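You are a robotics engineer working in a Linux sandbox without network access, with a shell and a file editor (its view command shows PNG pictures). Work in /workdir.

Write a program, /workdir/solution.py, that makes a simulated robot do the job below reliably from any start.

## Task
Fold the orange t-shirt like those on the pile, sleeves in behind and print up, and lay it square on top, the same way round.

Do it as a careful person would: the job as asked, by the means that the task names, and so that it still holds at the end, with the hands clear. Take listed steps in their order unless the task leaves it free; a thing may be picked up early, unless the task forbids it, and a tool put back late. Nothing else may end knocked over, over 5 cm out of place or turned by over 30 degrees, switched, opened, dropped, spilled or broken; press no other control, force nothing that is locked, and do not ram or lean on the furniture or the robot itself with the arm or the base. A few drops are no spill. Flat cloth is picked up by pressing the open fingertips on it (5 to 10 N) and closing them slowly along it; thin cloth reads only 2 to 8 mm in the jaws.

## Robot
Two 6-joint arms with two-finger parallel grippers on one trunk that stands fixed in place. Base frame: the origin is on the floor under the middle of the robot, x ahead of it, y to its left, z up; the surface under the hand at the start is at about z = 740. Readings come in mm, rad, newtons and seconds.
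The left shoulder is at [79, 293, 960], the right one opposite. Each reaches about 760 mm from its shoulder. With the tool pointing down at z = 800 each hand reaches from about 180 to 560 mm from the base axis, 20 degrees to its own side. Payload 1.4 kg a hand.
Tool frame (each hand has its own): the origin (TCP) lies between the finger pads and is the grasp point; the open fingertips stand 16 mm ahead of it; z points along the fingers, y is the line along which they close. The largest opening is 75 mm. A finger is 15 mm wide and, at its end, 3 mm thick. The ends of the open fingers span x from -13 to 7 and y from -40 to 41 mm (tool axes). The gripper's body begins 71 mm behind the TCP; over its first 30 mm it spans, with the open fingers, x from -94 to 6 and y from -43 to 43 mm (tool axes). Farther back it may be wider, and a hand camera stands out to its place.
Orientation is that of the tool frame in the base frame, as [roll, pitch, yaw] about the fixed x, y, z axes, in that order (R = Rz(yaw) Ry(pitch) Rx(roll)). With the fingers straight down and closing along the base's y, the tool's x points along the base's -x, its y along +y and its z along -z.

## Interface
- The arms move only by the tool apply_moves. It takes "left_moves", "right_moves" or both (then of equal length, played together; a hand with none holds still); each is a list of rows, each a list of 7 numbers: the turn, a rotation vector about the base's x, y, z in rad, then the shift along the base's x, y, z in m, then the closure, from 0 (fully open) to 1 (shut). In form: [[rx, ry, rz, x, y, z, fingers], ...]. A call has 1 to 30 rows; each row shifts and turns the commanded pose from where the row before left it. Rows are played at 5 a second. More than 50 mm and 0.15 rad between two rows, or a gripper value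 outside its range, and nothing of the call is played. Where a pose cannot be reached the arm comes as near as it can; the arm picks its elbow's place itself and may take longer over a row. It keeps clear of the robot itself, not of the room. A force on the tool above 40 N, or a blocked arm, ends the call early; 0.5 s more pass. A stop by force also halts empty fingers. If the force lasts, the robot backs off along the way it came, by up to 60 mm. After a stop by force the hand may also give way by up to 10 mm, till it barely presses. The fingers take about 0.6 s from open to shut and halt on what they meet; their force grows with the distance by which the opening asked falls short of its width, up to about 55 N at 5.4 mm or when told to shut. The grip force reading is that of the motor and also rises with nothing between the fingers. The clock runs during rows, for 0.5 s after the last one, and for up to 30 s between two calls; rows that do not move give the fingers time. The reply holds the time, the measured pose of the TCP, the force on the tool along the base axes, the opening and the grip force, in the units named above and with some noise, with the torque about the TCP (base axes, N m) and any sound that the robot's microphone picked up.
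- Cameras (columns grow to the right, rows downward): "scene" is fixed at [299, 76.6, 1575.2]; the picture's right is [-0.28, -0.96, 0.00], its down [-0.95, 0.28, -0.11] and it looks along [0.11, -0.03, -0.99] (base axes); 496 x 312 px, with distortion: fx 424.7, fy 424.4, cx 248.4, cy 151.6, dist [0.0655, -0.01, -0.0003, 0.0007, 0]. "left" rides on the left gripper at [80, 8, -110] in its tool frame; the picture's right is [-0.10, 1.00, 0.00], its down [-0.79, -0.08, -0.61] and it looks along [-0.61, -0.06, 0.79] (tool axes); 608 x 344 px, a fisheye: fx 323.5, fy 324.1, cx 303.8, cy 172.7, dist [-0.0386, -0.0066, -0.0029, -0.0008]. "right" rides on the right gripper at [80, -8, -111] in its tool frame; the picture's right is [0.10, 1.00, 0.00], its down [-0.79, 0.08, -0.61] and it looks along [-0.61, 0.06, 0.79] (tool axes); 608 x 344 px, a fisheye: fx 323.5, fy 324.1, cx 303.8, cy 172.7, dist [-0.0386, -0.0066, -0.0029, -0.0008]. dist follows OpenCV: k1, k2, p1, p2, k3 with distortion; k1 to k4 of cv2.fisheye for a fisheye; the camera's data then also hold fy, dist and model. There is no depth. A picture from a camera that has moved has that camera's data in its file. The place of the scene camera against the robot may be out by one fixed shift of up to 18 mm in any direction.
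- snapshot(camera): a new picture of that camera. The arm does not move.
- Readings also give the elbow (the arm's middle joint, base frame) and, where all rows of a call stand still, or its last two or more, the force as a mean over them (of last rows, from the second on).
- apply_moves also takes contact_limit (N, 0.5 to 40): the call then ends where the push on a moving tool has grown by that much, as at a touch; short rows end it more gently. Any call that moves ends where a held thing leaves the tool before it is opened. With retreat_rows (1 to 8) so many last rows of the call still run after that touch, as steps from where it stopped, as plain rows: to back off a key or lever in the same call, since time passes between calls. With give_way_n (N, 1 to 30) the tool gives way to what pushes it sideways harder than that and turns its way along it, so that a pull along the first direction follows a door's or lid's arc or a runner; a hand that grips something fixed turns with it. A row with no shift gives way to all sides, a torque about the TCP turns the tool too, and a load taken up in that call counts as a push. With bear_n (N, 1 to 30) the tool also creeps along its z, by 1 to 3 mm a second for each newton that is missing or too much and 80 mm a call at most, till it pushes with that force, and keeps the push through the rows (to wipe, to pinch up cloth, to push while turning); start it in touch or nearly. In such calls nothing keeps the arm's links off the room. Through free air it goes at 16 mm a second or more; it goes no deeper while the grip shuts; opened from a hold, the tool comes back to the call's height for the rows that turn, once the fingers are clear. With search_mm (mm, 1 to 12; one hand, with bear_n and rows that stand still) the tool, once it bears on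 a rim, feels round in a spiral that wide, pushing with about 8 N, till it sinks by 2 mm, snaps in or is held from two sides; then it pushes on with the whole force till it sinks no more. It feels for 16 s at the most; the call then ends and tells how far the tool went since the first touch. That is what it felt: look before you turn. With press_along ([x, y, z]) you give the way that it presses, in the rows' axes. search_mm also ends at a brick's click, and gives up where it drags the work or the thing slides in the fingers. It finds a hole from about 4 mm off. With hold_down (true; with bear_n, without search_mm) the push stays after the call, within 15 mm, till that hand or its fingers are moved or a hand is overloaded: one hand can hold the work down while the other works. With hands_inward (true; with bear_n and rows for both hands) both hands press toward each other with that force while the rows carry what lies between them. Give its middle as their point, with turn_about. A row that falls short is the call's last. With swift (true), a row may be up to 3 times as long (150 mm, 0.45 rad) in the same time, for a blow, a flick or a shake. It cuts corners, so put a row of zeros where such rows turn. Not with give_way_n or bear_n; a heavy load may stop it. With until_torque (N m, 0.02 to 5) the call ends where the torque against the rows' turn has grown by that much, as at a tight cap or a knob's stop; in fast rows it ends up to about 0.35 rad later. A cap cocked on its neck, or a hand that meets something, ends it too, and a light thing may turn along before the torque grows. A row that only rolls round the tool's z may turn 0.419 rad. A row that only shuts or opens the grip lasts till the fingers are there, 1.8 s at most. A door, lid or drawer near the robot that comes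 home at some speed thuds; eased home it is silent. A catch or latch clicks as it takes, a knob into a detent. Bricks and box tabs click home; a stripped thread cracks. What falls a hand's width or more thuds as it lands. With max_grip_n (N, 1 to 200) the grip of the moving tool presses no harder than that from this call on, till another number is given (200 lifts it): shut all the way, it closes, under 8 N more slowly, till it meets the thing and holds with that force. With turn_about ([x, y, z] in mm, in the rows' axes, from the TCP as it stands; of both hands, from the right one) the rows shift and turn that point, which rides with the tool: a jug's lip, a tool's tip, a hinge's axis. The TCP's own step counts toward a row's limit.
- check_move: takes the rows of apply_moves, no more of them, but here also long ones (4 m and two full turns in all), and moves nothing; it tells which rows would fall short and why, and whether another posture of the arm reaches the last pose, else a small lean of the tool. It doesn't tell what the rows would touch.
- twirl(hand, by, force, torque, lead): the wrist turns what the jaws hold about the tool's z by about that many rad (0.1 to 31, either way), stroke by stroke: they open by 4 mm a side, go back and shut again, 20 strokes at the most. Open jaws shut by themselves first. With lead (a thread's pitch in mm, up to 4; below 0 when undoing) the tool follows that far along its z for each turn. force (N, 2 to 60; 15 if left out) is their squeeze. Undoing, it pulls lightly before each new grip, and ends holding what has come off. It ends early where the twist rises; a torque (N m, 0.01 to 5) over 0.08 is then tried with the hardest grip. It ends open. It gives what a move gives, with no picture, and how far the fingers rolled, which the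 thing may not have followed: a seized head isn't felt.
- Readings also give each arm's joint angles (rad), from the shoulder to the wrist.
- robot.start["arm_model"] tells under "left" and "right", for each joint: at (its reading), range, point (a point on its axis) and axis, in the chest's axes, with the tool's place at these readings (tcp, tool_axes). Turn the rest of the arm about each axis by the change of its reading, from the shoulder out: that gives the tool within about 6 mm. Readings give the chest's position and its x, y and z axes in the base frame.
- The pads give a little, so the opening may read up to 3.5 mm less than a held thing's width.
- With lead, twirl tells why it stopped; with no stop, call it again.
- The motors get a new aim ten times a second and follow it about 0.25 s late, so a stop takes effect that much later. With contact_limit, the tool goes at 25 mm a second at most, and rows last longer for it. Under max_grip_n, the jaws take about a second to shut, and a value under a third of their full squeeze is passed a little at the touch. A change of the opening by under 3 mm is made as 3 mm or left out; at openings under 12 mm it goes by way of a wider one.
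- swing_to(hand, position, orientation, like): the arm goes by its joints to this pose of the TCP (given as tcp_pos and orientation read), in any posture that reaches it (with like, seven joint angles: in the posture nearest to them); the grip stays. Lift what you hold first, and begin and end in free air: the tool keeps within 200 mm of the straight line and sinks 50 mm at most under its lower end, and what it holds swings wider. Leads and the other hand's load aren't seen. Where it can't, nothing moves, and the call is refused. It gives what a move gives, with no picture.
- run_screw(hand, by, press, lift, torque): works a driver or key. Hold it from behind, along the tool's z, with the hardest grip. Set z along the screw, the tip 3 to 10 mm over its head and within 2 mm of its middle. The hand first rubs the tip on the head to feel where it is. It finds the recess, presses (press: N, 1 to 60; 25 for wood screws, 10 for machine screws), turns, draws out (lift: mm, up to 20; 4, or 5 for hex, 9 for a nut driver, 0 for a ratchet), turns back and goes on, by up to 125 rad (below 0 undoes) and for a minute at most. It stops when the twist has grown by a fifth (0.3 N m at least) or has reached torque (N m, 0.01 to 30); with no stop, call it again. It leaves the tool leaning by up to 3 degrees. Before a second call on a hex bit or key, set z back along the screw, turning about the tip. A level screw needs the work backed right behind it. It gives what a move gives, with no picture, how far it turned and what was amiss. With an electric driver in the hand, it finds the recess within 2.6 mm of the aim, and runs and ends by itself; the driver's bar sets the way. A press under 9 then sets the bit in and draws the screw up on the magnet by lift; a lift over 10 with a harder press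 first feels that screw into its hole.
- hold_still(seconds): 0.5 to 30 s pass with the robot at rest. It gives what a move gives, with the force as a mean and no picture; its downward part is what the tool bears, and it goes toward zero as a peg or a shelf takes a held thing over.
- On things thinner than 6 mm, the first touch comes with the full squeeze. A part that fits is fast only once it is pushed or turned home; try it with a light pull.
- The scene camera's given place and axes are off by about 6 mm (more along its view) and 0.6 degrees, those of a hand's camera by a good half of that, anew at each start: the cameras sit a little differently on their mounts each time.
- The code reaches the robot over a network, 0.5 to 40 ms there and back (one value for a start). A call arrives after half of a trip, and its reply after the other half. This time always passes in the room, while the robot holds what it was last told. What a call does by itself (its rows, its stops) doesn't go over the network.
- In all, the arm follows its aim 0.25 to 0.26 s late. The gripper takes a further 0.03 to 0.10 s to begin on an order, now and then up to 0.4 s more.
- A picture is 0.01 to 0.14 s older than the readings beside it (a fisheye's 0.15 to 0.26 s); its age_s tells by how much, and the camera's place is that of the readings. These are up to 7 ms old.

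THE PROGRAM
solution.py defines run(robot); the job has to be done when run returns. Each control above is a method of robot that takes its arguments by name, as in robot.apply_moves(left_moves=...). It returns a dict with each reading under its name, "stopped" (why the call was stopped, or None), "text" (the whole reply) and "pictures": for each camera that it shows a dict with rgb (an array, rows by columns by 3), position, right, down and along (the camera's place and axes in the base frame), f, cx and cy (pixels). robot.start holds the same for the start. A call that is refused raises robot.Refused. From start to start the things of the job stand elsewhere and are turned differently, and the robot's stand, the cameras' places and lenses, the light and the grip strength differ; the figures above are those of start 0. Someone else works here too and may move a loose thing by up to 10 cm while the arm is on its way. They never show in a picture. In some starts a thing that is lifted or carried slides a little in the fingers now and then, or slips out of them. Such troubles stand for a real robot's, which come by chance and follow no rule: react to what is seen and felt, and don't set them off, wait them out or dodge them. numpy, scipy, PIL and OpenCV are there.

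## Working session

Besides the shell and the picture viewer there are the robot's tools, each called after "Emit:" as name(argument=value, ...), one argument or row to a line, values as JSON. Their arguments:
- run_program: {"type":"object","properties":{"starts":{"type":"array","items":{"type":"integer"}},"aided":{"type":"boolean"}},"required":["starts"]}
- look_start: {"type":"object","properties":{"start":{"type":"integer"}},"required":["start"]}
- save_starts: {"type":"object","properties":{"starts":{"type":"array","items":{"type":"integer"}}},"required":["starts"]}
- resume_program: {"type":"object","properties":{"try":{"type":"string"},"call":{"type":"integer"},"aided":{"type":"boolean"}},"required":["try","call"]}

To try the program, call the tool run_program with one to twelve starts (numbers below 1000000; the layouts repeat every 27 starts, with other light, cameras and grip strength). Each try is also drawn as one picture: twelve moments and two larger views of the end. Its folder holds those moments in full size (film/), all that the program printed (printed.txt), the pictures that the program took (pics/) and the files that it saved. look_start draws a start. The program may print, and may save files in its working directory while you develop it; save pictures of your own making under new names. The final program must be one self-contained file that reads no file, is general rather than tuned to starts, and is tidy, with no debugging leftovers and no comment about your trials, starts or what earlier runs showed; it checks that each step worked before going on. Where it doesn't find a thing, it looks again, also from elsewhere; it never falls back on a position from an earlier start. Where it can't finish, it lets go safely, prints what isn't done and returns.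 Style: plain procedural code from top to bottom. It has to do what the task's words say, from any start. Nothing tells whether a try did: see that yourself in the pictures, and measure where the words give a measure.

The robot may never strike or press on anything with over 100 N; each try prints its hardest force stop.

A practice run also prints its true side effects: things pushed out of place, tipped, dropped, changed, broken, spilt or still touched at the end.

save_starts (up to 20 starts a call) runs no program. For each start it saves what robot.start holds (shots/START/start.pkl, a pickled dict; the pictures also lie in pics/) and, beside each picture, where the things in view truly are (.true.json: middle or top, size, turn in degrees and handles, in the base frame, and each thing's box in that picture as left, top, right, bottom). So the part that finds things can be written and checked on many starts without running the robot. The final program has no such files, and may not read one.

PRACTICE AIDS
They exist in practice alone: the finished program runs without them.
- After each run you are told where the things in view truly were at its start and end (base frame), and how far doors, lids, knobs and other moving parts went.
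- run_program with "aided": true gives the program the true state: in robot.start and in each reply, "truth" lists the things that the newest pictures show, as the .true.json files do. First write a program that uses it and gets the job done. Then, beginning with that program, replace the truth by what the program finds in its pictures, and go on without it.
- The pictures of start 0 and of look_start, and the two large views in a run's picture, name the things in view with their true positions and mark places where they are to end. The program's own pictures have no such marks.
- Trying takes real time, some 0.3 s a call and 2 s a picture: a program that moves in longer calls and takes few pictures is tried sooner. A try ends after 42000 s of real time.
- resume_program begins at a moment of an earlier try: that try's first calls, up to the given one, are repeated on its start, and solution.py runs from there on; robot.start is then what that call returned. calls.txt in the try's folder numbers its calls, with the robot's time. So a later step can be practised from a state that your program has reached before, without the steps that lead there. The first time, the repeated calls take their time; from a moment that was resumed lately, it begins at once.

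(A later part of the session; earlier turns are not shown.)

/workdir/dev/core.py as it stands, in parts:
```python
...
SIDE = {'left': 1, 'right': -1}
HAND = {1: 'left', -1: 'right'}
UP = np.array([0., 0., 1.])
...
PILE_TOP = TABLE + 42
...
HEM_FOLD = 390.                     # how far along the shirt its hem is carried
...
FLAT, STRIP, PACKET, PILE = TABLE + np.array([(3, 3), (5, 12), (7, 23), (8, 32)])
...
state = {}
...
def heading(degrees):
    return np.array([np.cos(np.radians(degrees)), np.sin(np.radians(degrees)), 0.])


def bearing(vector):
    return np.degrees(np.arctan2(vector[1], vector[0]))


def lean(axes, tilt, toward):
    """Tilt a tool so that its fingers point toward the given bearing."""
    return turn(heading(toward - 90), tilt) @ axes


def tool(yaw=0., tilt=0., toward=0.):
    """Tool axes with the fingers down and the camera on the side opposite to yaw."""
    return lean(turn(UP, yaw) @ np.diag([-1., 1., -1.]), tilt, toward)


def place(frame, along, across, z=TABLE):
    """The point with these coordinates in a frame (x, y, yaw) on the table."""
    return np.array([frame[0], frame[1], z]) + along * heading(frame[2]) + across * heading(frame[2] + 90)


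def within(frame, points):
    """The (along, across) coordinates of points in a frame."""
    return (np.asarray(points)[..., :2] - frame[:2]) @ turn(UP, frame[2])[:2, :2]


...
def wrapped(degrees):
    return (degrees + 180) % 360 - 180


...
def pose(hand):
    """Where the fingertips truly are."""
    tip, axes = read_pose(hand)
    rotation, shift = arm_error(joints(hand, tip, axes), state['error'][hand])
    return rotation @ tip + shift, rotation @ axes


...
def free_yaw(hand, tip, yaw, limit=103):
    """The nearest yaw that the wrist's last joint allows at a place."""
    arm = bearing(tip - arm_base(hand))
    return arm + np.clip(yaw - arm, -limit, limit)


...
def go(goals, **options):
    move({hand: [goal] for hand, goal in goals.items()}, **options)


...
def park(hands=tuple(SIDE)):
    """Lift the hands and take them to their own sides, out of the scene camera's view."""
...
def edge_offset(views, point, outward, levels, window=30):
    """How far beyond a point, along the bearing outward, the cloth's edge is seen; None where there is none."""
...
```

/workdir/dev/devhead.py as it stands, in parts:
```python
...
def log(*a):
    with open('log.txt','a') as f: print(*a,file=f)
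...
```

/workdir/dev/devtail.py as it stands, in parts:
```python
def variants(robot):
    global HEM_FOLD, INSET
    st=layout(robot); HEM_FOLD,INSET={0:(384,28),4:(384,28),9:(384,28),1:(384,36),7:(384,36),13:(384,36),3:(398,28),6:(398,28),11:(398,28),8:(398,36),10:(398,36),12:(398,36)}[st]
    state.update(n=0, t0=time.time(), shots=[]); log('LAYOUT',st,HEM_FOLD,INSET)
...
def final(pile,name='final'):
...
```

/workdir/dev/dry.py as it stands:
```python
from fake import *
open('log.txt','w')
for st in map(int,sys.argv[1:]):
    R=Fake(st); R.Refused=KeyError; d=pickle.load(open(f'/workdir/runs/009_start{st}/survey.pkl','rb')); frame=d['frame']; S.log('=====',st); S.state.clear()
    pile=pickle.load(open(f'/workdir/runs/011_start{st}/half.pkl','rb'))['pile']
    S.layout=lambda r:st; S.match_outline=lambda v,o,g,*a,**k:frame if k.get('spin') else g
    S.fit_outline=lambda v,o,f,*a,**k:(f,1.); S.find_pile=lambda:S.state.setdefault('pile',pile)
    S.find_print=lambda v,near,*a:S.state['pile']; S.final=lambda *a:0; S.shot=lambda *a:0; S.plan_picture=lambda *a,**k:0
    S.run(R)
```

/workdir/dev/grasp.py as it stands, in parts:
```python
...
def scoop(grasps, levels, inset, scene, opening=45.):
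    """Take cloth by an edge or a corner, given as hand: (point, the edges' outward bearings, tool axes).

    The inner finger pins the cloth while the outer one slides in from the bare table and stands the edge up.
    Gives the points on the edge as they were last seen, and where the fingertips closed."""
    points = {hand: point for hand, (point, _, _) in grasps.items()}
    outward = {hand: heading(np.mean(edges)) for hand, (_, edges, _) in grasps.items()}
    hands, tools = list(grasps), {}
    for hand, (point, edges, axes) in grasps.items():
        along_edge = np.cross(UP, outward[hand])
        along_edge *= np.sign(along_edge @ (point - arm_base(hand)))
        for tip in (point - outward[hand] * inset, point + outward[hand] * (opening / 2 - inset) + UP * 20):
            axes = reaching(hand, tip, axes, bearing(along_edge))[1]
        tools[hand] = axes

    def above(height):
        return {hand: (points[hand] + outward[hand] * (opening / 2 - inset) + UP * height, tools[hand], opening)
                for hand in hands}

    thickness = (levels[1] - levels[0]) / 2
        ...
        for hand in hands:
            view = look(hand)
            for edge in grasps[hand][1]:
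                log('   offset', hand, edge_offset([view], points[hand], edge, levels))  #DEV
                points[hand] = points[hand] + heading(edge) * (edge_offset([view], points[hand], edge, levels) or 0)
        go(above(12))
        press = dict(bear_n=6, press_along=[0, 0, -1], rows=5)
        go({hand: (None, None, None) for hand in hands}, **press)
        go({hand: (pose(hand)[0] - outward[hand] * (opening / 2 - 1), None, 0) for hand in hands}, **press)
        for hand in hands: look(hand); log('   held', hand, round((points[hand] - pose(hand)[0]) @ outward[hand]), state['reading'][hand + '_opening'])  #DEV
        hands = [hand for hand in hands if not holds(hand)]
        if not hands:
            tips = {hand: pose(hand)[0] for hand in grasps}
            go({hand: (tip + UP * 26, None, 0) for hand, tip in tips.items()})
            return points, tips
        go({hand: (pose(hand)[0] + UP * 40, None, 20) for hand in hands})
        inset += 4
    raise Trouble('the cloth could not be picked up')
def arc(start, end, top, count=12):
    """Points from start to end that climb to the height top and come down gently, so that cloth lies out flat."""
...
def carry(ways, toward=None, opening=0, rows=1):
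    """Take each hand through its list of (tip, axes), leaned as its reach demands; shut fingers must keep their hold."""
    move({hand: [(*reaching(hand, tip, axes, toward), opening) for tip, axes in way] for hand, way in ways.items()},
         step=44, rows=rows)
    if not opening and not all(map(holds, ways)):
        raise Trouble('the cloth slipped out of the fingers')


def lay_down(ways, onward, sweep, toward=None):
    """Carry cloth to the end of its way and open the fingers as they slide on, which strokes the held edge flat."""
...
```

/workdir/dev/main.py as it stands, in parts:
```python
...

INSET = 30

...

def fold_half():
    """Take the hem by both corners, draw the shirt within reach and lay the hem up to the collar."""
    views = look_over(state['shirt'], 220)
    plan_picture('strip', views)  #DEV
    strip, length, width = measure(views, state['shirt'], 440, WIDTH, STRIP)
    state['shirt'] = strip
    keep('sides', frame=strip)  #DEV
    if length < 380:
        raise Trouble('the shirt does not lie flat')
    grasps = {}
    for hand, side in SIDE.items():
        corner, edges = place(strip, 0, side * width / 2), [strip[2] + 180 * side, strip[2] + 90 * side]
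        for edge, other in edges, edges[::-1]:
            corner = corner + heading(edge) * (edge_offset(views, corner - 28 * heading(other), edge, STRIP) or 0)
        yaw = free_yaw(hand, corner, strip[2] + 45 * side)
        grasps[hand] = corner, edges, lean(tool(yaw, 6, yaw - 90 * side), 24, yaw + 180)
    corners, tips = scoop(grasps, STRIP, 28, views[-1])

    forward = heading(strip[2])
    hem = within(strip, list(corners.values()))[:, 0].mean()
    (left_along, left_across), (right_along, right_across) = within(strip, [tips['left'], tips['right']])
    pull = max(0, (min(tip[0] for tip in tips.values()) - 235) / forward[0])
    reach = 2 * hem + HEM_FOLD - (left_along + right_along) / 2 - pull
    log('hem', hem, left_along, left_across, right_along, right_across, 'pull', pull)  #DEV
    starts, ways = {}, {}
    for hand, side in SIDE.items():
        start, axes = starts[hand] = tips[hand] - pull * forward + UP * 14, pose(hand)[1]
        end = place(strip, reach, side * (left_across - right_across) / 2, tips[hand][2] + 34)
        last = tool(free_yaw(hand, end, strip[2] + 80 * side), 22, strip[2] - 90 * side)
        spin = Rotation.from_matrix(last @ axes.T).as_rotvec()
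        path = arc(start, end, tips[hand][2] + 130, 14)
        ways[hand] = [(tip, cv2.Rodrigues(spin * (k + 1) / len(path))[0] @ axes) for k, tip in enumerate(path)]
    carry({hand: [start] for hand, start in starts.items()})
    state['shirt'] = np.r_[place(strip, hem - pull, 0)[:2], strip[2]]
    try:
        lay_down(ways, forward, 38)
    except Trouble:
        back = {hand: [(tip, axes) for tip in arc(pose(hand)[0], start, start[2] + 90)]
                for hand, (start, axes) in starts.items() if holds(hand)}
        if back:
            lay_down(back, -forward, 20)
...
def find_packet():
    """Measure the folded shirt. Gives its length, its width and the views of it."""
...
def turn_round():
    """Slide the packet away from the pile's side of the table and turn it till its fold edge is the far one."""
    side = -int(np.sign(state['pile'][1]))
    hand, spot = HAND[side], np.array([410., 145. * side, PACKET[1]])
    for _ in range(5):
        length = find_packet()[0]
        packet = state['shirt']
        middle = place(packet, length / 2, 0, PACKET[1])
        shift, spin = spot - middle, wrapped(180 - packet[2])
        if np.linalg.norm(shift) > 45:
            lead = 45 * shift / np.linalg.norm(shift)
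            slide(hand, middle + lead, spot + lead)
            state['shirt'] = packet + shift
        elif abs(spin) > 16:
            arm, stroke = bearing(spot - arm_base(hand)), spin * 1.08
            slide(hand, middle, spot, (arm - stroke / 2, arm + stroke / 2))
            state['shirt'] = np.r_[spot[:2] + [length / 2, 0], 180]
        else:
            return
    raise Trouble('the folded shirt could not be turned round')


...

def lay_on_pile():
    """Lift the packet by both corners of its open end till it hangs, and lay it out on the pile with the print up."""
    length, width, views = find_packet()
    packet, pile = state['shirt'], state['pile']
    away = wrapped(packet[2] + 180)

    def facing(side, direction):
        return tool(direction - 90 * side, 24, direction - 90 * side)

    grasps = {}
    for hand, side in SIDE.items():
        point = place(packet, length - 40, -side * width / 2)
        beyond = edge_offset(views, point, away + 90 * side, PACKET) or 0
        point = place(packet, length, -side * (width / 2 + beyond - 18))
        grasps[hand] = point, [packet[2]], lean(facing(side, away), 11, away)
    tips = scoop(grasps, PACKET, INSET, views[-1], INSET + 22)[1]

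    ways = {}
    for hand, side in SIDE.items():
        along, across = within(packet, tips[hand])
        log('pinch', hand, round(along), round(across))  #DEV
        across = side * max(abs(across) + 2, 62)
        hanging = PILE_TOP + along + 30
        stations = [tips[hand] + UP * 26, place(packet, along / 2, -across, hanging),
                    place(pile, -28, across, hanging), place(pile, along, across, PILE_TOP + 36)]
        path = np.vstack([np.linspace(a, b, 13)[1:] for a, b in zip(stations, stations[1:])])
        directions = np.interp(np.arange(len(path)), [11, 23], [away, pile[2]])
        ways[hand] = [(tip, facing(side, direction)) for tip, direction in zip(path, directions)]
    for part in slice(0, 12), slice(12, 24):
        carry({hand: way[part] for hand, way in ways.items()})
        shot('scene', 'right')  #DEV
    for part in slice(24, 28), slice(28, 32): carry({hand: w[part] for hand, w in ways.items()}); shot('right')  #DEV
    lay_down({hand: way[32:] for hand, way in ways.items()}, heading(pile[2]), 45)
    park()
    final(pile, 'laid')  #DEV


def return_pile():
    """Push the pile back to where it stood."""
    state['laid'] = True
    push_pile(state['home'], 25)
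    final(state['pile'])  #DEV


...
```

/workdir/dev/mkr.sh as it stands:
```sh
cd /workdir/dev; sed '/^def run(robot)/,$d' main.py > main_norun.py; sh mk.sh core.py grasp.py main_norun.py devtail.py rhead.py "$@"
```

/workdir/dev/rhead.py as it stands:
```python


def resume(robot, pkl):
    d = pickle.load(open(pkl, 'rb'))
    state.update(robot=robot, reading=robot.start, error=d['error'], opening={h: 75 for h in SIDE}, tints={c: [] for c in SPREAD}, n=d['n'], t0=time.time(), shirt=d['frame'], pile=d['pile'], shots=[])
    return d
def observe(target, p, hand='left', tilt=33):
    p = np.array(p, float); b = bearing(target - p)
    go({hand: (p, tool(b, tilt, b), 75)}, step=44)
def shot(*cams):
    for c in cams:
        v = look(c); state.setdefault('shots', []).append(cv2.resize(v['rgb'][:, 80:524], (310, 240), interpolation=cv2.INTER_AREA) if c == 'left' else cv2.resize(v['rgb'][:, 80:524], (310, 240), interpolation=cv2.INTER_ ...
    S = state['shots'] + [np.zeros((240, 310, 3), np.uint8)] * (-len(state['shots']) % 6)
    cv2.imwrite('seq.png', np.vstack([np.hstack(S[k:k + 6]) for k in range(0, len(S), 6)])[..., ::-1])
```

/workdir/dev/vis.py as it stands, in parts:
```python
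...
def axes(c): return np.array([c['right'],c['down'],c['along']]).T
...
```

View /workdir/tmp/m.png

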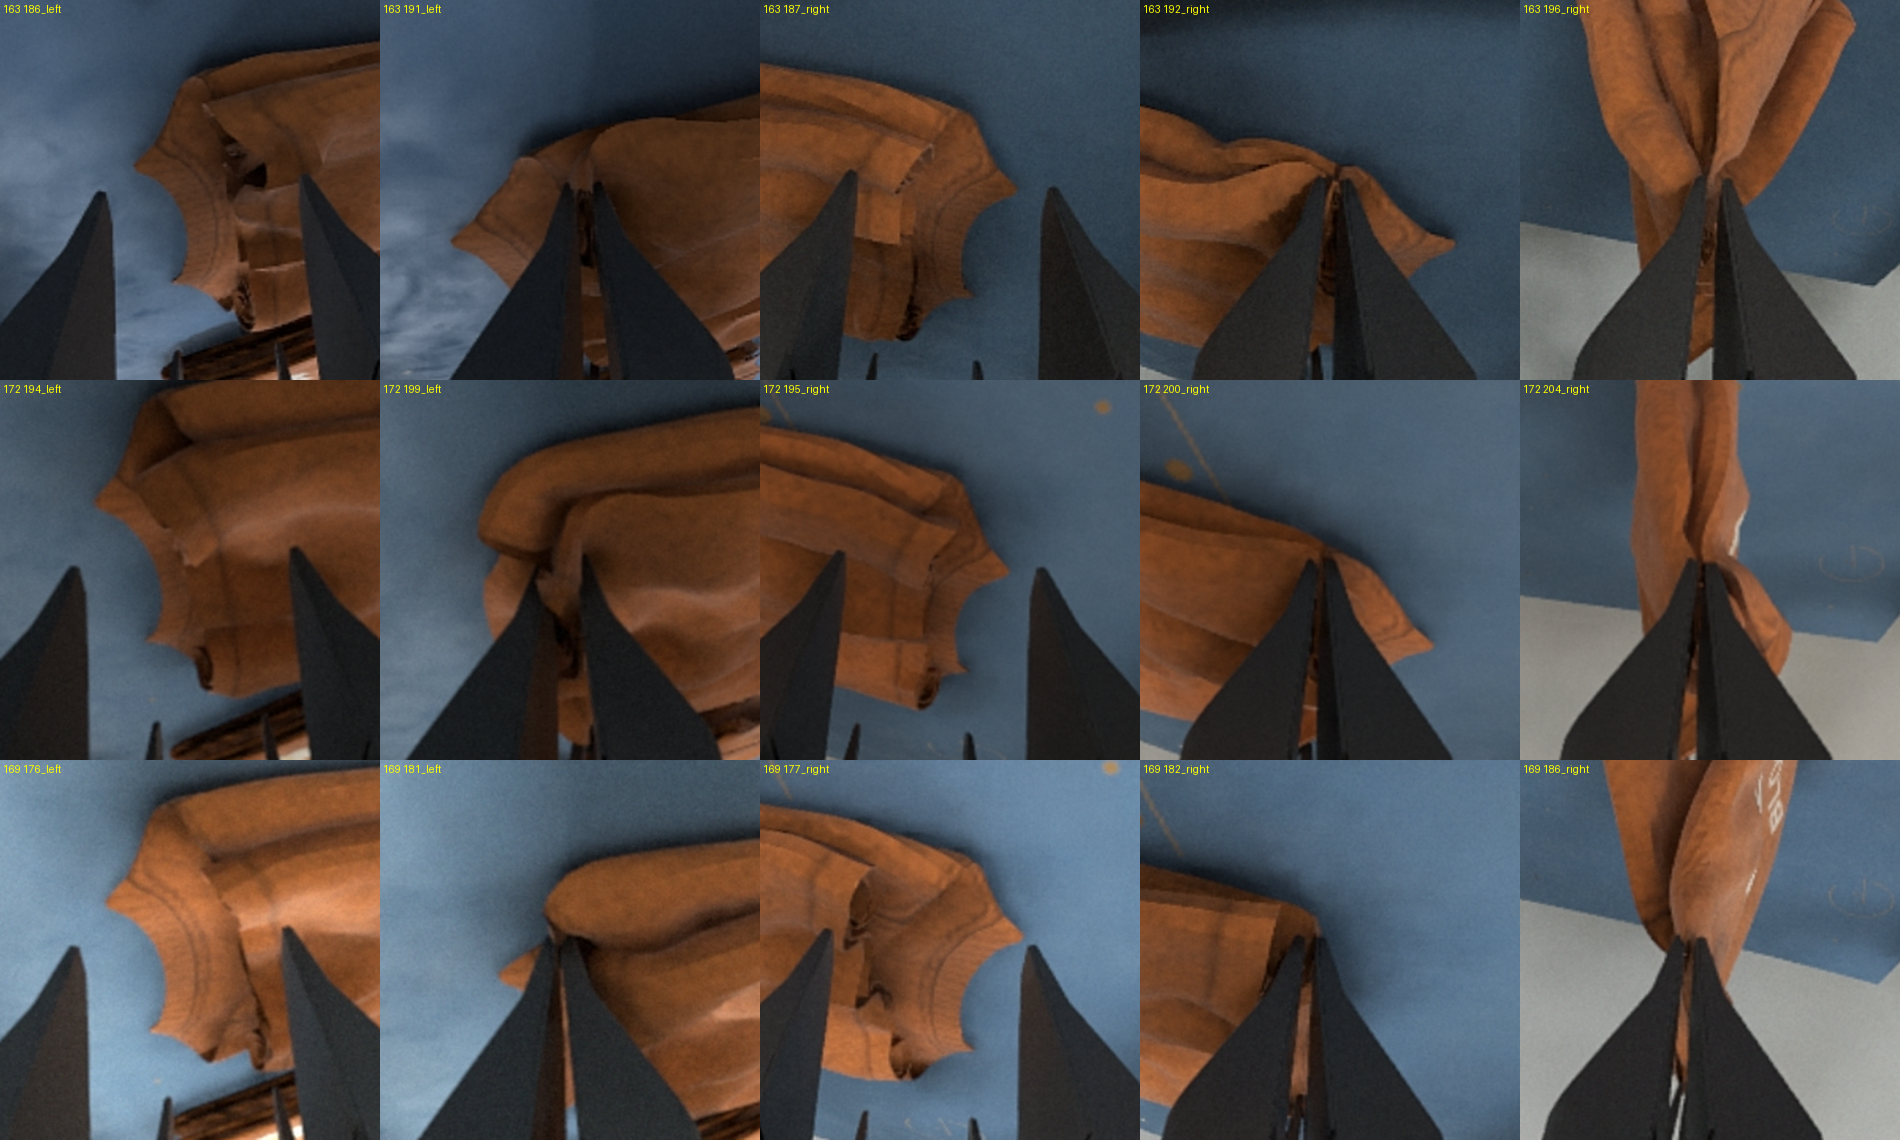

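```bash
cd /workdir/dev; mkdir -p old26; cp core.py grasp.py main.py devtail.py old26/; python3 - <<'EOF'
s=open('grasp.py').read()
s=s.replace('''    def above(height):
        return {hand: (points[hand] + outward[hand] * (opening / 2 - inset) + UP * height, tools[hand], opening)
                for hand in hands}
''','''    dip = {hand: UP * max(0, opening / 2 * abs(axes[2, 1]) - 3) for hand, (_, _, axes) in grasps.items()}

    def above(height):
        return {hand: (points[hand] + outward[hand] * (opening / 2 - inset) + UP * height + dip[hand], tools[hand], opening)
                for hand in hands}
''')
s=s.replace('''        go({hand: (pose(hand)[0] - outward[hand] * (opening / 2 - 1), None, 0) for hand in hands}, **press)
''','''        if levels is PACKET: shot(*hands)  #DEV
        go({hand: (pose(hand)[0] - outward[hand] * (opening / 2 - 1) - dip[hand], None, 0) for hand in hands}, **press)
        if levels is PACKET: shot(*hands)  #DEV
''')
open('grasp.py','w').write(s)
s=open('main.py').read()
s=s.replace('INSET = 30','INSET, LEAN, OPEN = 42, 38, 62')
s=s.replace("np.array([410., 145. * side, PACKET[1]])","np.array([480., 185. * side, PACKET[1]])")
a=s.index('def lay_on_pile'); b=s.index('def return_pile')
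s=s[:a]+'''def lay_on_pile():
    """Lift the packet by both corners of its open end till it hangs, and lay it out on the pile with the print up."""
    length, width, views = find_packet()
    packet, pile = state['shirt'], state['pile']
    away = wrapped(packet[2] + 180)
    grasps = {}
    for hand, side in SIDE.items():
        corner, edges = find_corner(views, place(packet, length - 12, -side * width / 2), away, side, PACKET)
        grasps[hand] = corner, edges, tool(away + 45 * side, LEAN, away - 45 * side)
    tips = scoop(grasps, PACKET, INSET, views[-1], OPEN)[1]

    ways = {}
    for hand, side in SIDE.items():
        along, across = within(packet, tips[hand])
        log('pinch', hand, round(along), round(across))  #DEV
        across = side * max(abs(across) + 4, 64)
        hanging = PILE_TOP + along + 30
        stations = [tips[hand] + UP * 26, place(packet, .7 * along, -across, hanging),
                    place(pile, -28, across, hanging), place(pile, along, across, PILE_TOP + 36)]
        tools = [pose(hand)[1]] + [holding(hand, tip, yaw) for tip, yaw in zip(stations[1:], (away, pile[2], pile[2]))]
        ways[hand] = [step for k in range(3)
                      for step in turning(np.linspace(*stations[k:k + 2], 13)[1:], *tools[k:k + 2])]
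    carry({hand: way[:4] for hand, way in ways.items()}); shot('left', 'right')  #DEV
    for part in slice(4, 12), slice(12, 24):
        carry({hand: way[part] for hand, way in ways.items()})
        shot('scene', 'right')  #DEV
    for part in slice(24, 28), slice(28, 32): carry({hand: w[part] for hand, w in ways.items()}); shot('right')  #DEV
    lay_down({hand: way[32:] for hand, way in ways.items()}, heading(pile[2]), 45)
    park()
    final(pile, 'laid')  #DEV


'''+s[b:]
s=s.replace('''def fold_half():
''','''def find_corner(views, guess, forward, side, levels):
    """A near corner of cloth that stretches away along the bearing forward, and its two edges' outward bearings."""
    corner, edges = guess, [forward + 180 * side, forward + 90 * side]
    for edge, other in edges, edges[::-1]:
        corner = corner + heading(edge) * (edge_offset(views, corner - 28 * heading(other), edge, levels) or 0)
    return corner, edges


def holding(hand, tip, forward):
    """The tool's axes for holding one corner of cloth that hangs across the bearing forward."""
    return tool(free_yaw(hand, tip, forward + 80 * SIDE[hand]), 22, forward - 90 * SIDE[hand])


def turning(path, first, last):
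    """The points of a path, each with tool axes that turn evenly from first to last."""
    spin = Rotation.from_matrix(last @ first.T).as_rotvec()
    return [(tip, cv2.Rodrigues(spin * (k + 1) / len(path))[0] @ first) for k, tip in enumerate(path)]


def fold_half():
''')
s=s.replace('''        corner, edges = place(strip, 0, side * width / 2), [strip[2] + 180 * side, strip[2] + 90 * side]
        for edge, other in edges, edges[::-1]:
            corner = corner + heading(edge) * (edge_offset(views, corner - 28 * heading(other), edge, STRIP) or 0)
''','''        corner, edges = find_corner(views, place(strip, 0, side * width / 2), strip[2], side, STRIP)
''')
s=s.replace('''        last = tool(free_yaw(hand, end, strip[2] + 80 * side), 22, strip[2] - 90 * side)
        spin = Rotation.from_matrix(last @ axes.T).as_rotvec()
        path = arc(start, end, tips[hand][2] + 130, 14)
        ways[hand] = [(tip, cv2.Rodrigues(spin * (k + 1) / len(path))[0] @ axes) for k, tip in enumerate(path)]
''','''        ways[hand] = turning(arc(start, end, tips[hand][2] + 130, 14), axes, holding(hand, end, strip[2]))
''')
open('main.py','w').write(s)
s=open('devtail.py').read()
s=s.replace('global HEM_FOLD, INSET','global HEM_FOLD, INSET, LEAN, OPEN')
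open('devtail.py','w').write(s)
EOF
cat > e17.py <<'EOF'


def run(robot):
    d = resume(robot, '/workdir/runs/026_start163/turned.pkl')
    state['home'] = d['home']
    turn_round()
    lay_on_pile()
EOF
sh mk.sh core.py grasp.py main.py devtail.py rhead.py; python3 dry.py 1 3 4 6 8 11 12 2>&1 | uniq -c | tail -3; grep -E '=====|\?\?' /workdir/tmp/dry/log.txt | cut -c1-110 | awk '/=====/{n=0} n++<3'; for L in "8:11" "11:12"; do awk "/===== ${L%:*}/{f=1} /===== ${L#*:}/{f=0} f" /workdir/tmp/dry/log.txt | sed -n '/STEP laying/,/STEP putting/p' | grep -v '!!' | grep -E 'scoop|lay_|pinch' | cut -c1-130; done; sh mkr.sh e17.py
```

```text
      1 /workdir/dev/fake.py:18: RuntimeWarning: invalid value encountered in arccos
      1   P,A=S.joints(h,tip,ax); q6=np.degrees(np.arccos(-ax[:,0]@A[4])); span=np.linalg.norm(P[3]-P[1])
      7 The shirt lies folded on the pile.
===== 1
===== 3
===== 4
===== 6
===== 8
===== 11
===== 12
 c136 scoop t=160/4 |l [381 276 849] e=[0 0 0] re=0 tilt=38 op=62 |r [381  94 849] e=[0 0 0] re=0 tilt=38 op=62
 c137 scoop t=161/4 |l [381 276 814] e=[0 0 0] re=0 tilt=38 op=62 |r [381  94 814] e=[0 0 0] re=0 tilt=38 op=62
 c138 scoop t=162/4 |l [381 276 798] e=[0 0 0] re=0 tilt=38 op=62 |r [381  94 798] e=[0 0 0] re=0 tilt=38 op=62
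 c142 scoop t=163/4 |l [381 276 768] e=[0 0 0] re=0 tilt=38 op=62 |r [381  94 768] e=[0 0 0] re=0 tilt=38 op=62
 c143 scoop t=164/4 |l [381 276 745] e=[  0   0 -23] re=0 tilt=38 op=62 |r [381  94 745] e=[  0   0 -23] re=0 tilt=38 op=62
 c144 scoop t=166/4 |l [402 255 745] e=[ 0  0 16] re=0 tilt=38 op=3 |r [402 115 745] e=[ 0  0 16] re=0 tilt=38 op=3
 c147 scoop t=166/5 |l [402 255 771] e=[0 0 0] re=0 tilt=38 op=3 |r [402 115 771] e=[0 0 0] re=0 tilt=38 op=3
pinch left 192 -70
pinch right 192 70
 c148 lay_on_pile t=168/5 |l [421 256 849] e=[0 0 0] re=0 tilt=30 op=3 |r [421 114 849] e=[0 0 0] re=0 tilt=31 op=3
 c149 lay_on_pile t=170/5 |l [ 460  259 1004] e=[0 0 0] re=0 tilt=23 op=3 |r [ 460  111 1004] e=[0 0 0] re=0 tilt=35 op=3
 c150 lay_on_pile t=173/5 |l [ 289   -8 1004] e=[0 0 0] re=0 tilt=22 op=3 |r [ 213 -135 1004] e=[0 0 0] re=0 tilt=22 op=3
 c151 lay_on_pile t=174/5 |l [352 -46 942] e=[0 0 0] re=0 tilt=22 op=3 |r [ 276 -173  942] e=[0 0 0] re=0 tilt=22 op=3
 c152 lay_on_pile t=175/5 |l [415 -84 880] e=[0 0 0] re=0 tilt=24 op=3 |r [ 339 -210  880] e=[0 0 0] re=0 tilt=22 op=3
 c153 lay_down t=176/5 |l [ 447 -103  849] e=[0 0 0] re=0 tilt=28 op=3 |r [ 371 -229  849] e=[0 0 0] re=0 tilt=22 op=3
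 c154 lay_down t=177/5 |l [ 478 -122  818] e=[0 0 0] re=0 tilt=33 op=3 |r [ 402 -248  818] e=[0 0 0] re=0 tilt=22 op=3
 c157 lay_down t=178/5 |l [ 517 -145  818] e=[0 0 0] re=0 tilt=42 op=28 |r [ 441 -271  818] e=[0 0 0] re=0 tilt=22 op=28
 c158 lay_down t=179/5 |l [ 513 -142  893] e=[0 0 0] re=0 tilt=44 op=28 |r [ 437 -269  893] e=[0 0 0] re=0 tilt=22 op=28
 c128 scoop t=147/4 |l [375 282 849] e=[0 0 0] re=0 tilt=38 op=62 |r [375  88 849] e=[0 0 0] re=0 tilt=38 op=62
 c129 scoop t=147/4 |l [375 282 814] e=[0 0 0] re=0 tilt=38 op=62 |r [375  88 814] e=[0 0 0] re=0 tilt=38 op=62
 c130 scoop t=148/4 |l [375 282 798] e=[0 0 0] re=0 tilt=38 op=62 |r [375  88 798] e=[0 0 0] re=0 tilt=38 op=62
 c134 scoop t=149/4 |l [375 282 768] e=[0 0 0] re=0 tilt=38 op=62 |r [375  88 768] e=[0 0 0] re=0 tilt=38 op=62
 c135 scoop t=150/4 |l [375 282 745] e=[  0   0 -23] re=0 tilt=38 op=62 |r [375  88 745] e=[  0   0 -23] re=0 tilt=38 op=62
 c136 scoop t=152/4 |l [397 260 745] e=[ 0  0 16] re=0 tilt=38 op=3 |r [397 110 745] e=[ 0  0 16] re=0 tilt=38 op=3
 c139 scoop t=152/4 |l [397 260 771] e=[0 0 0] re=0 tilt=38 op=3 |r [397 110 771] e=[0 0 0] re=0 tilt=38 op=3
pinch left 198 -75
pinch right 198 75
 c140 lay_on_pile t=154/4 |l [416 262 851] e=[0 0 0] re=0 tilt=30 op=3 |r [416 108 851] e=[0 0 0] re=0 tilt=31 op=3
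 c141 lay_on_pile t=156/4 |l [ 456  264 1010] e=[0 0 0] re=0 tilt=24 op=3 |r [ 456  106 1010] e=[0 0 0] re=0 tilt=34 op=3
 c142 lay_on_pile t=159/5 |l [ 258 -162 1010] e=[0 0 0] re=0 tilt=22 op=3 |r [ 349 -292 1010] e=[0 0 0] re=0 tilt=19 op=3
 c143 lay_on_pile t=160/5 |l [ 320 -119  946] e=[0 0 0] re=0 tilt=22 op=3 |r [ 411 -249  946] e=[0 0 0] re=0 tilt=20 op=3
 c144 lay_on_pile t=161/5 |l [381 -76 882] e=[0 0 0] re=0 tilt=22 op=3 |r [ 473 -206  882] e=[0 0 0] re=0 tilt=21 op=3
 c145 lay_down t=162/5 |l [412 -54 850] e=[0 0 0] re=0 tilt=22 op=3 |r [ 503 -184  850] e=[0 0 0] re=0 tilt=21 op=3
 c146 lay_down t=163/5 |l [443 -32 818] e=[0 0 0] re=0 tilt=22 op=3 |r [ 534 -163  818] e=[0 0 0] re=0 tilt=22 op=3
 c149 lay_down t=164/5 |l [480  -7 818] e=[0 0 0] re=0 tilt=22 op=28 |r [ 571 -137  818] e=[0 0 0] re=0 tilt=26 op=28
 c150 lay_down t=165/5 |l [476  -9 893] e=[0 0 0] re=0 tilt=22 op=28 |r [ 567 -140  893] e=[0 0 0] re=0 tilt=29 op=28
```

```bash
cd /workdir/dev; python3 - <<'EOF'
s=open('grasp.py').read()
s=s.replace('''    outward = {hand: heading(np.mean(edges)) for hand, (_, edges, _) in grasps.items()}
    hands, tools = list(grasps), {}
    for hand, (point, edges, axes) in grasps.items():
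''','''    hands, outward, dip, tools = list(grasps), {}, {}, {}
    for hand, (point, edges, axes) in grasps.items():
        outward[hand] = heading(bearing(axes[:, 1])) * np.sign(axes[:, 1] @ heading(np.mean(edges)))
        dip[hand] = UP * max(0, opening / 2 * abs(axes[2, 1]) - 3)
''')
s=s.replace('''    dip = {hand: UP * max(0, opening / 2 * abs(axes[2, 1]) - 3) for hand, (_, _, axes) in grasps.items()}

''','')
open('grasp.py','w').write(s)
s=open('main.py').read()
a=s.index('def holding'); b=s.index('def turning')
s=s[:a]+s[b:]
s=s.replace('''        ways[hand] = turning(arc(start, end, tips[hand][2] + 130, 14), axes, holding(hand, end, strip[2]))
''','''        last = tool(free_yaw(hand, end, strip[2] + 80 * side), 22, strip[2] - 90 * side)
        ways[hand] = turning(arc(start, end, tips[hand][2] + 130, 14), axes, last)
''')
s=s.replace('''        grasps[hand] = corner, edges, tool(away + 45 * side, LEAN, away - 45 * side)
''','''        yaw = free_yaw(hand, corner, away - 125 * side, 108)
        grasps[hand] = corner, edges, lean(tool(yaw, 12, yaw), LEAN, yaw + 90 * side)
''')
s=s.replace('''[holding(hand, tip, yaw) for tip, yaw in zip(stations[1:], (away, pile[2], pile[2]))]''','''[tool(yaw - 90 * side, 26, yaw - 90 * side) for yaw in (away, pile[2], pile[2])]''')
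s=s.replace("shift, spin = spot - middle, wrapped(180 - packet[2])","shift, spin = spot - middle, wrapped(goal - packet[2])")
s=s.replace("    hand, spot = HAND[side], np.array([480., 185. * side, PACKET[1]])","    hand, spot, goal = HAND[side], np.array([480., 165. * side, PACKET[1]]), 180 + 16 * side")
s=s.replace("state['shirt'] = np.r_[spot[:2] + [length / 2, 0], 180]","state['shirt'] = np.r_[(spot - length / 2 * heading(goal))[:2], goal]")
s=s.replace("elif abs(spin) > 16:","elif abs(spin) > 14:")
open('main.py','w').write(s)
EOF
sh mk.sh core.py grasp.py main.py devtail.py rhead.py; python3 dry.py 1 3 4 6 8 11 12 13 2>&1 | uniq -c | tail -3; grep -E '=====|\?\?' /workdir/tmp/dry/log.txt | cut -c1-110 | awk '/=====/{n=0} n++<3'; for L in "11:12"; do awk "/===== ${L%:*}/{f=1} /===== ${L#*:}/{f=0} f" /workdir/tmp/dry/log.txt | sed -n '/STEP laying/,/STEP putting/p' | grep -v '!!' | grep -E 'scoop|lay_|pinch' | cut -c1-130; done; sh mkr.sh e17.py
```

```text
      1 /workdir/dev/fake.py:18: RuntimeWarning: invalid value encountered in arccos
      1   P,A=S.joints(h,tip,ax); q6=np.degrees(np.arccos(-ax[:,0]@A[4])); span=np.linalg.norm(P[3]-P[1])
      8 The shirt lies folded on the pile.
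===== 1
===== 3
===== 4
===== 6
===== 8
===== 11
===== 12
===== 13
   ?? limit left [196. -55. 836.] q6 84 span 352
   ?? limit left [189. -96. 828.] q6 90 span 372
 c128 scoop t=150/4 |l [353 229 849] e=[0 0 0] re=0 tilt=40 op=62 |r [406  44 849] e=[0 0 0] re=0 tilt=40 op=62
 c129 scoop t=151/4 |l [353 229 814] e=[0 0 0] re=0 tilt=40 op=62 |r [406  44 814] e=[0 0 0] re=0 tilt=40 op=62
 c130 scoop t=151/4 |l [353 229 798] e=[0 0 0] re=0 tilt=40 op=62 |r [406  44 798] e=[0 0 0] re=0 tilt=40 op=62
 c134 scoop t=152/4 |l [353 229 768] e=[0 0 0] re=0 tilt=40 op=62 |r [406  44 768] e=[0 0 0] re=0 tilt=40 op=62
 c135 scoop t=154/4 |l [353 229 745] e=[  0   0 -23] re=0 tilt=40 op=62 |r [406  44 745] e=[  0   0 -23] re=0 tilt=40 op=62
 c136 scoop t=155/4 |l [381 219 745] e=[ 0  0 16] re=0 tilt=40 op=3 |r [425  67 745] e=[ 0  0 16] re=0 tilt=40 op=3
 c139 scoop t=156/4 |l [381 219 771] e=[0 0 0] re=0 tilt=40 op=3 |r [425  67 771] e=[0 0 0] re=0 tilt=40 op=3
pinch left 195 -79
pinch right 195 79
 c140 lay_on_pile t=157/4 |l [399 225 850] e=[0 0 0] re=0 tilt=33 op=3 |r [444  71 850] e=[0 0 0] re=0 tilt=33 op=3
 c141 lay_on_pile t=159/4 |l [ 436  239 1007] e=[0 0 0] re=0 tilt=26 op=3 |r [ 482   79 1007] e=[0 0 0] re=0 tilt=42 op=3
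 c142 lay_on_pile t=162/4 |l [ 256 -159 1007] e=[0 0 0] re=0 tilt=28 op=3 |r [ 351 -295 1007] e=[0 0 0] re=0 tilt=22 op=3
 c143 lay_on_pile t=163/4 |l [ 317 -116  944] e=[0 0 0] re=0 tilt=26 op=3 |r [ 412 -252  944] e=[0 0 0] re=0 tilt=24 op=3
 c144 lay_on_pile t=165/5 |l [378 -74 881] e=[0 0 0] re=0 tilt=26 op=3 |r [ 473 -210  881] e=[0 0 0] re=0 tilt=25 op=3
 c145 lay_down t=166/5 |l [408 -53 849] e=[0 0 0] re=0 tilt=26 op=3 |r [ 503 -189  849] e=[0 0 0] re=0 tilt=25 op=3
 c146 lay_down t=167/5 |l [439 -31 818] e=[0 0 0] re=0 tilt=26 op=3 |r [ 534 -167  818] e=[0 0 0] re=0 tilt=25 op=3
 c149 lay_down t=168/5 |l [475  -5 818] e=[0 0 0] re=0 tilt=26 op=28 |r [ 571 -141  818] e=[0 0 0] re=0 tilt=25 op=28
 c150 lay_down t=169/5 |l [471  -8 893] e=[0 0 0] re=0 tilt=26 op=28 |r [ 567 -144  893] e=[0 0 0] re=0 tilt=27 op=28
```

Emit:
resume_program(
  try="026_start163",
  call=160,
  aided=true,
)

```text
start 163: the program ran to its end; ended at 256 s after 65 calls; force stops 1, the hardest at 42 N; side effects: stall pile was pushed out of place; picture: runs/027_start163/film.png
truly, at the start (base frame, mm): orange t-shirt middle [456.0, -15.0, 742.0], its own corners (two of the hem, then the upper outer ends) [[227.0, -185.0, 742.0], [222.0, 148.0, 742.0], [567.0, 239.0, 743.0], [574.0, -266.0, 743.0]], the middle of its top edge [659.0, -12.0, 742.0], 100% lying open; folded orange t-shirt middle [452.0, -388.0, 771.0], turned -83.0 degrees; folded orange t-shirt middle [464.0, -379.0, 750.0], turned -86.0 degrees
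truly, at the end (base frame, mm): orange t-shirt middle [385.0, -125.0, 794.0], its own corners (two of the hem, then the upper outer ends) [[452.0, -32.0, 790.0], [512.0, -164.0, 791.0], [366.0, -107.0, 787.0], [367.0, -142.0, 791.0]], the middle of its top edge [484.0, -92.0, 788.0], 31% lying open; folded orange t-shirt middle [391.0, -125.0, 771.0], turned -72.0 degrees; folded orange t-shirt middle [401.0, -121.0, 750.0], turned -74.0 degrees
```

```bash
cd /workdir/dev; grep -v "^{" /workdir/runs/027_start163/log.txt | cut -c1-175 | tail -42; python3 - <<'EOF'
from PIL import Image
a=Image.open('/workdir/runs/027_start163/seq.png').convert('RGB'); b=Image.open('/workdir/runs/027_start163/laid.png').convert('RGB'); c=Image.open('/workdir/runs/027_start163/turned.png').convert('RGB'); f=Image.open('/workdir/runs/027_start163/film.png').convert('RGB').crop((0,600,640,1000))
W=Image.new('RGB',(1860,a.height+400)); W.paste(a,(0,0)); W.paste(c,(0,a.height)); W.paste(b,(800,a.height)); W.paste(f,(1150,a.height)); W.save('/workdir/tmp/m.png')
EOF
```

```text
 c170 slide t=202/90 |l [513 187 750] e=[-1 -2 -1] re=0 tilt=0 op=74.9
 c171 slide t=203/105 |l [520 192 750] e=[ 1 -1  0] re=0 tilt=0 op=74.9
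 c172 slide t=204/122 |l [519 189 751] e=[  8   6 -11] re=1 tilt=1 op=74.9
 c173 slide t=205/139 |l [514 192 825] e=[ -4   2 -16] re=2 tilt=1 op=74.9
 c174 look_at t=208/144 |l [454  48 961] e=[2 0 1] re=1 tilt=2 op=74.9
 c177 park t=212/149 |l [278 438 937] e=[-2 -2  7] re=1 tilt=0 op=74.9
MEASURE [588.8 169.1 187. ] 215 199
KEEP turned call 178
 c179 look_at t=215/154 |l [442  47 963] e=[2 5 3] re=1 tilt=6 op=74.9
 c182 park t=219/159 |l [282 436 930] e=[ 2 -4  0] re=1 tilt=1 op=74.9
MEASURE [588. 168. 187.] 215 198
KEEP turned call 183
 c184 scoop t=224/167 |l [370 238 847] e=[-3  4 -2] re=1 tilt=39 op=62.9 |r [397  45 848] e=[ 2 -7 -1] re=1 tilt=39 op=62.9
 c185 scoop t=225/168 |l [375 232 817] e=[ 2 -1  3] re=0 tilt=40 op=62.9 |r [400  58 821] e=[6 7 7] re=1 tilt=41 op=62.9
 c186 scoop t=226/169 |l [370 232 795] e=[-3 -1 -3] re=1 tilt=39 op=62.9 |r [394  51 796] e=[ 0  0 -2] re=0 tilt=39 op=62.9
   offset left -7.652552196184509
   offset left 5.014870797869257
   offset right -14.170146418885135
   offset right -13.411482186686989
 c190 scoop t=226/176 |l [375 238 765] e=[-5 -1 -3] re=1 tilt=39 op=62.9 |r [403  63 769] e=[-3 -3  1] re=0 tilt=39 op=62.9
 c191 scoop t=228/183 |l [375 238 766] e=[0 0 0] re=0 tilt=40 op=62.9 |r [403  63 768] e=[ 0  0 -1] re=0 tilt=39 op=62.9
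 c194 scoop t=229/200 |l [387 233 758] e=[-14   9   8] re=1 tilt=39 op=12.0 |r [413  73 758] e=[-13 -11   6] re=0 tilt=39 op=11.2
   !! stopped in row 4 (right hand): the force on the tool passed its limit at 42 N (the readings are from after the stop); the commanded pose is now the measured one
   held left 20 12.0
   held right 20 11.2
 c199 scoop t=230/223 |l [384 234 781] e=[-3  1 -2] re=0 tilt=39 op=4.7 |r [410  70 777] e=[-2 -3 -7] re=1 tilt=39 op=6.8
pinch left 191 -89
pinch right 185 73
 c200 lay_on_pile t=232/248 |l [406 236 855] e=[ 0 -1 -1] re=1 tilt=33 op=4.7 |r [427  75 851] e=[-4  1 -4] re=1 tilt=32 op=6.8
 c203 lay_on_pile t=234/292 |l [ 446  243 1008] e=[ 2 -1  5] re=2 tilt=25 op=4.7 |r [470  76 997] e=[ 2  1 -1] re=1 tilt=38 op=6.5
 c206 lay_on_pile t=237/337 |l [ 229  -83 1004] e=[0 4 0] re=1 tilt=27 op=4.7 |r [ 289 -246 1009] e=[ 4  2 11] re=2 tilt=27 op=6.5
 c209 lay_on_pile t=238/357 |l [298 -66 946] e=[ 0 -3  5] re=1 tilt=26 op=4.7 |r [ 347 -228  936] e=[-5 -3 -2] re=1 tilt=27 op=6.5
 c211 lay_on_pile t=240/383 |l [364 -38 878] e=[-3  1 -2] re=1 tilt=25 op=4.7 |r [ 419 -200  882] e=[0 1 4] re=0 tilt=26 op=6.5
 c213 lay_down t=241/403 |l [402 -28 847] e=[ 0 -1 -2] re=0 tilt=26 op=4.7 |r [ 452 -191  849] e=[ 0 -1  1] re=0 tilt=26 op=6.5
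 c214 lay_down t=242/423 |l [435 -17 820] e=[-1 -1  2] re=1 tilt=26 op=4.7 |r [ 488 -178  818] e=[2 0 0] re=0 tilt=26 op=6.5
 c217 lay_down t=243/450 |l [483  -2 818] e=[ 4 -1  0] re=1 tilt=26 op=27.8 |r [ 531 -164  818] e=[2 0 0] re=1 tilt=25 op=27.6
 c218 lay_down t=244/454 |l [474   1 878] e=[  0   4 -15] re=1 tilt=25 op=27.8 |r [ 522 -167  879] e=[ -2  -1 -14] re=2 tilt=26 op=27.6
 c219 park t=249/460 |l [281 437 941] e=[ 1 -3 11] re=1 tilt=1 op=72.8 |r [ 285 -438  939] e=[5 2 9] re=2 tilt=1 op=74.6
 c220 look_at t=251/463 |r [ 257 -176 1013] e=[-4  0  1] re=1 tilt=3 op=74.6
PILE now in seen frame [-2.  7.] -1.1 771.0
RESULT corners [[21, 91], [19, -99], [228, -88], [221, 104]] own [[201, 70], [218, -74], [96, 25], [86, -9]] neck [213.   3.] top 823.0
 c223 look_at t=255/471 |r [340 -64 957] e=[-4 -7 -1] re=1 tilt=1 op=74.6
```

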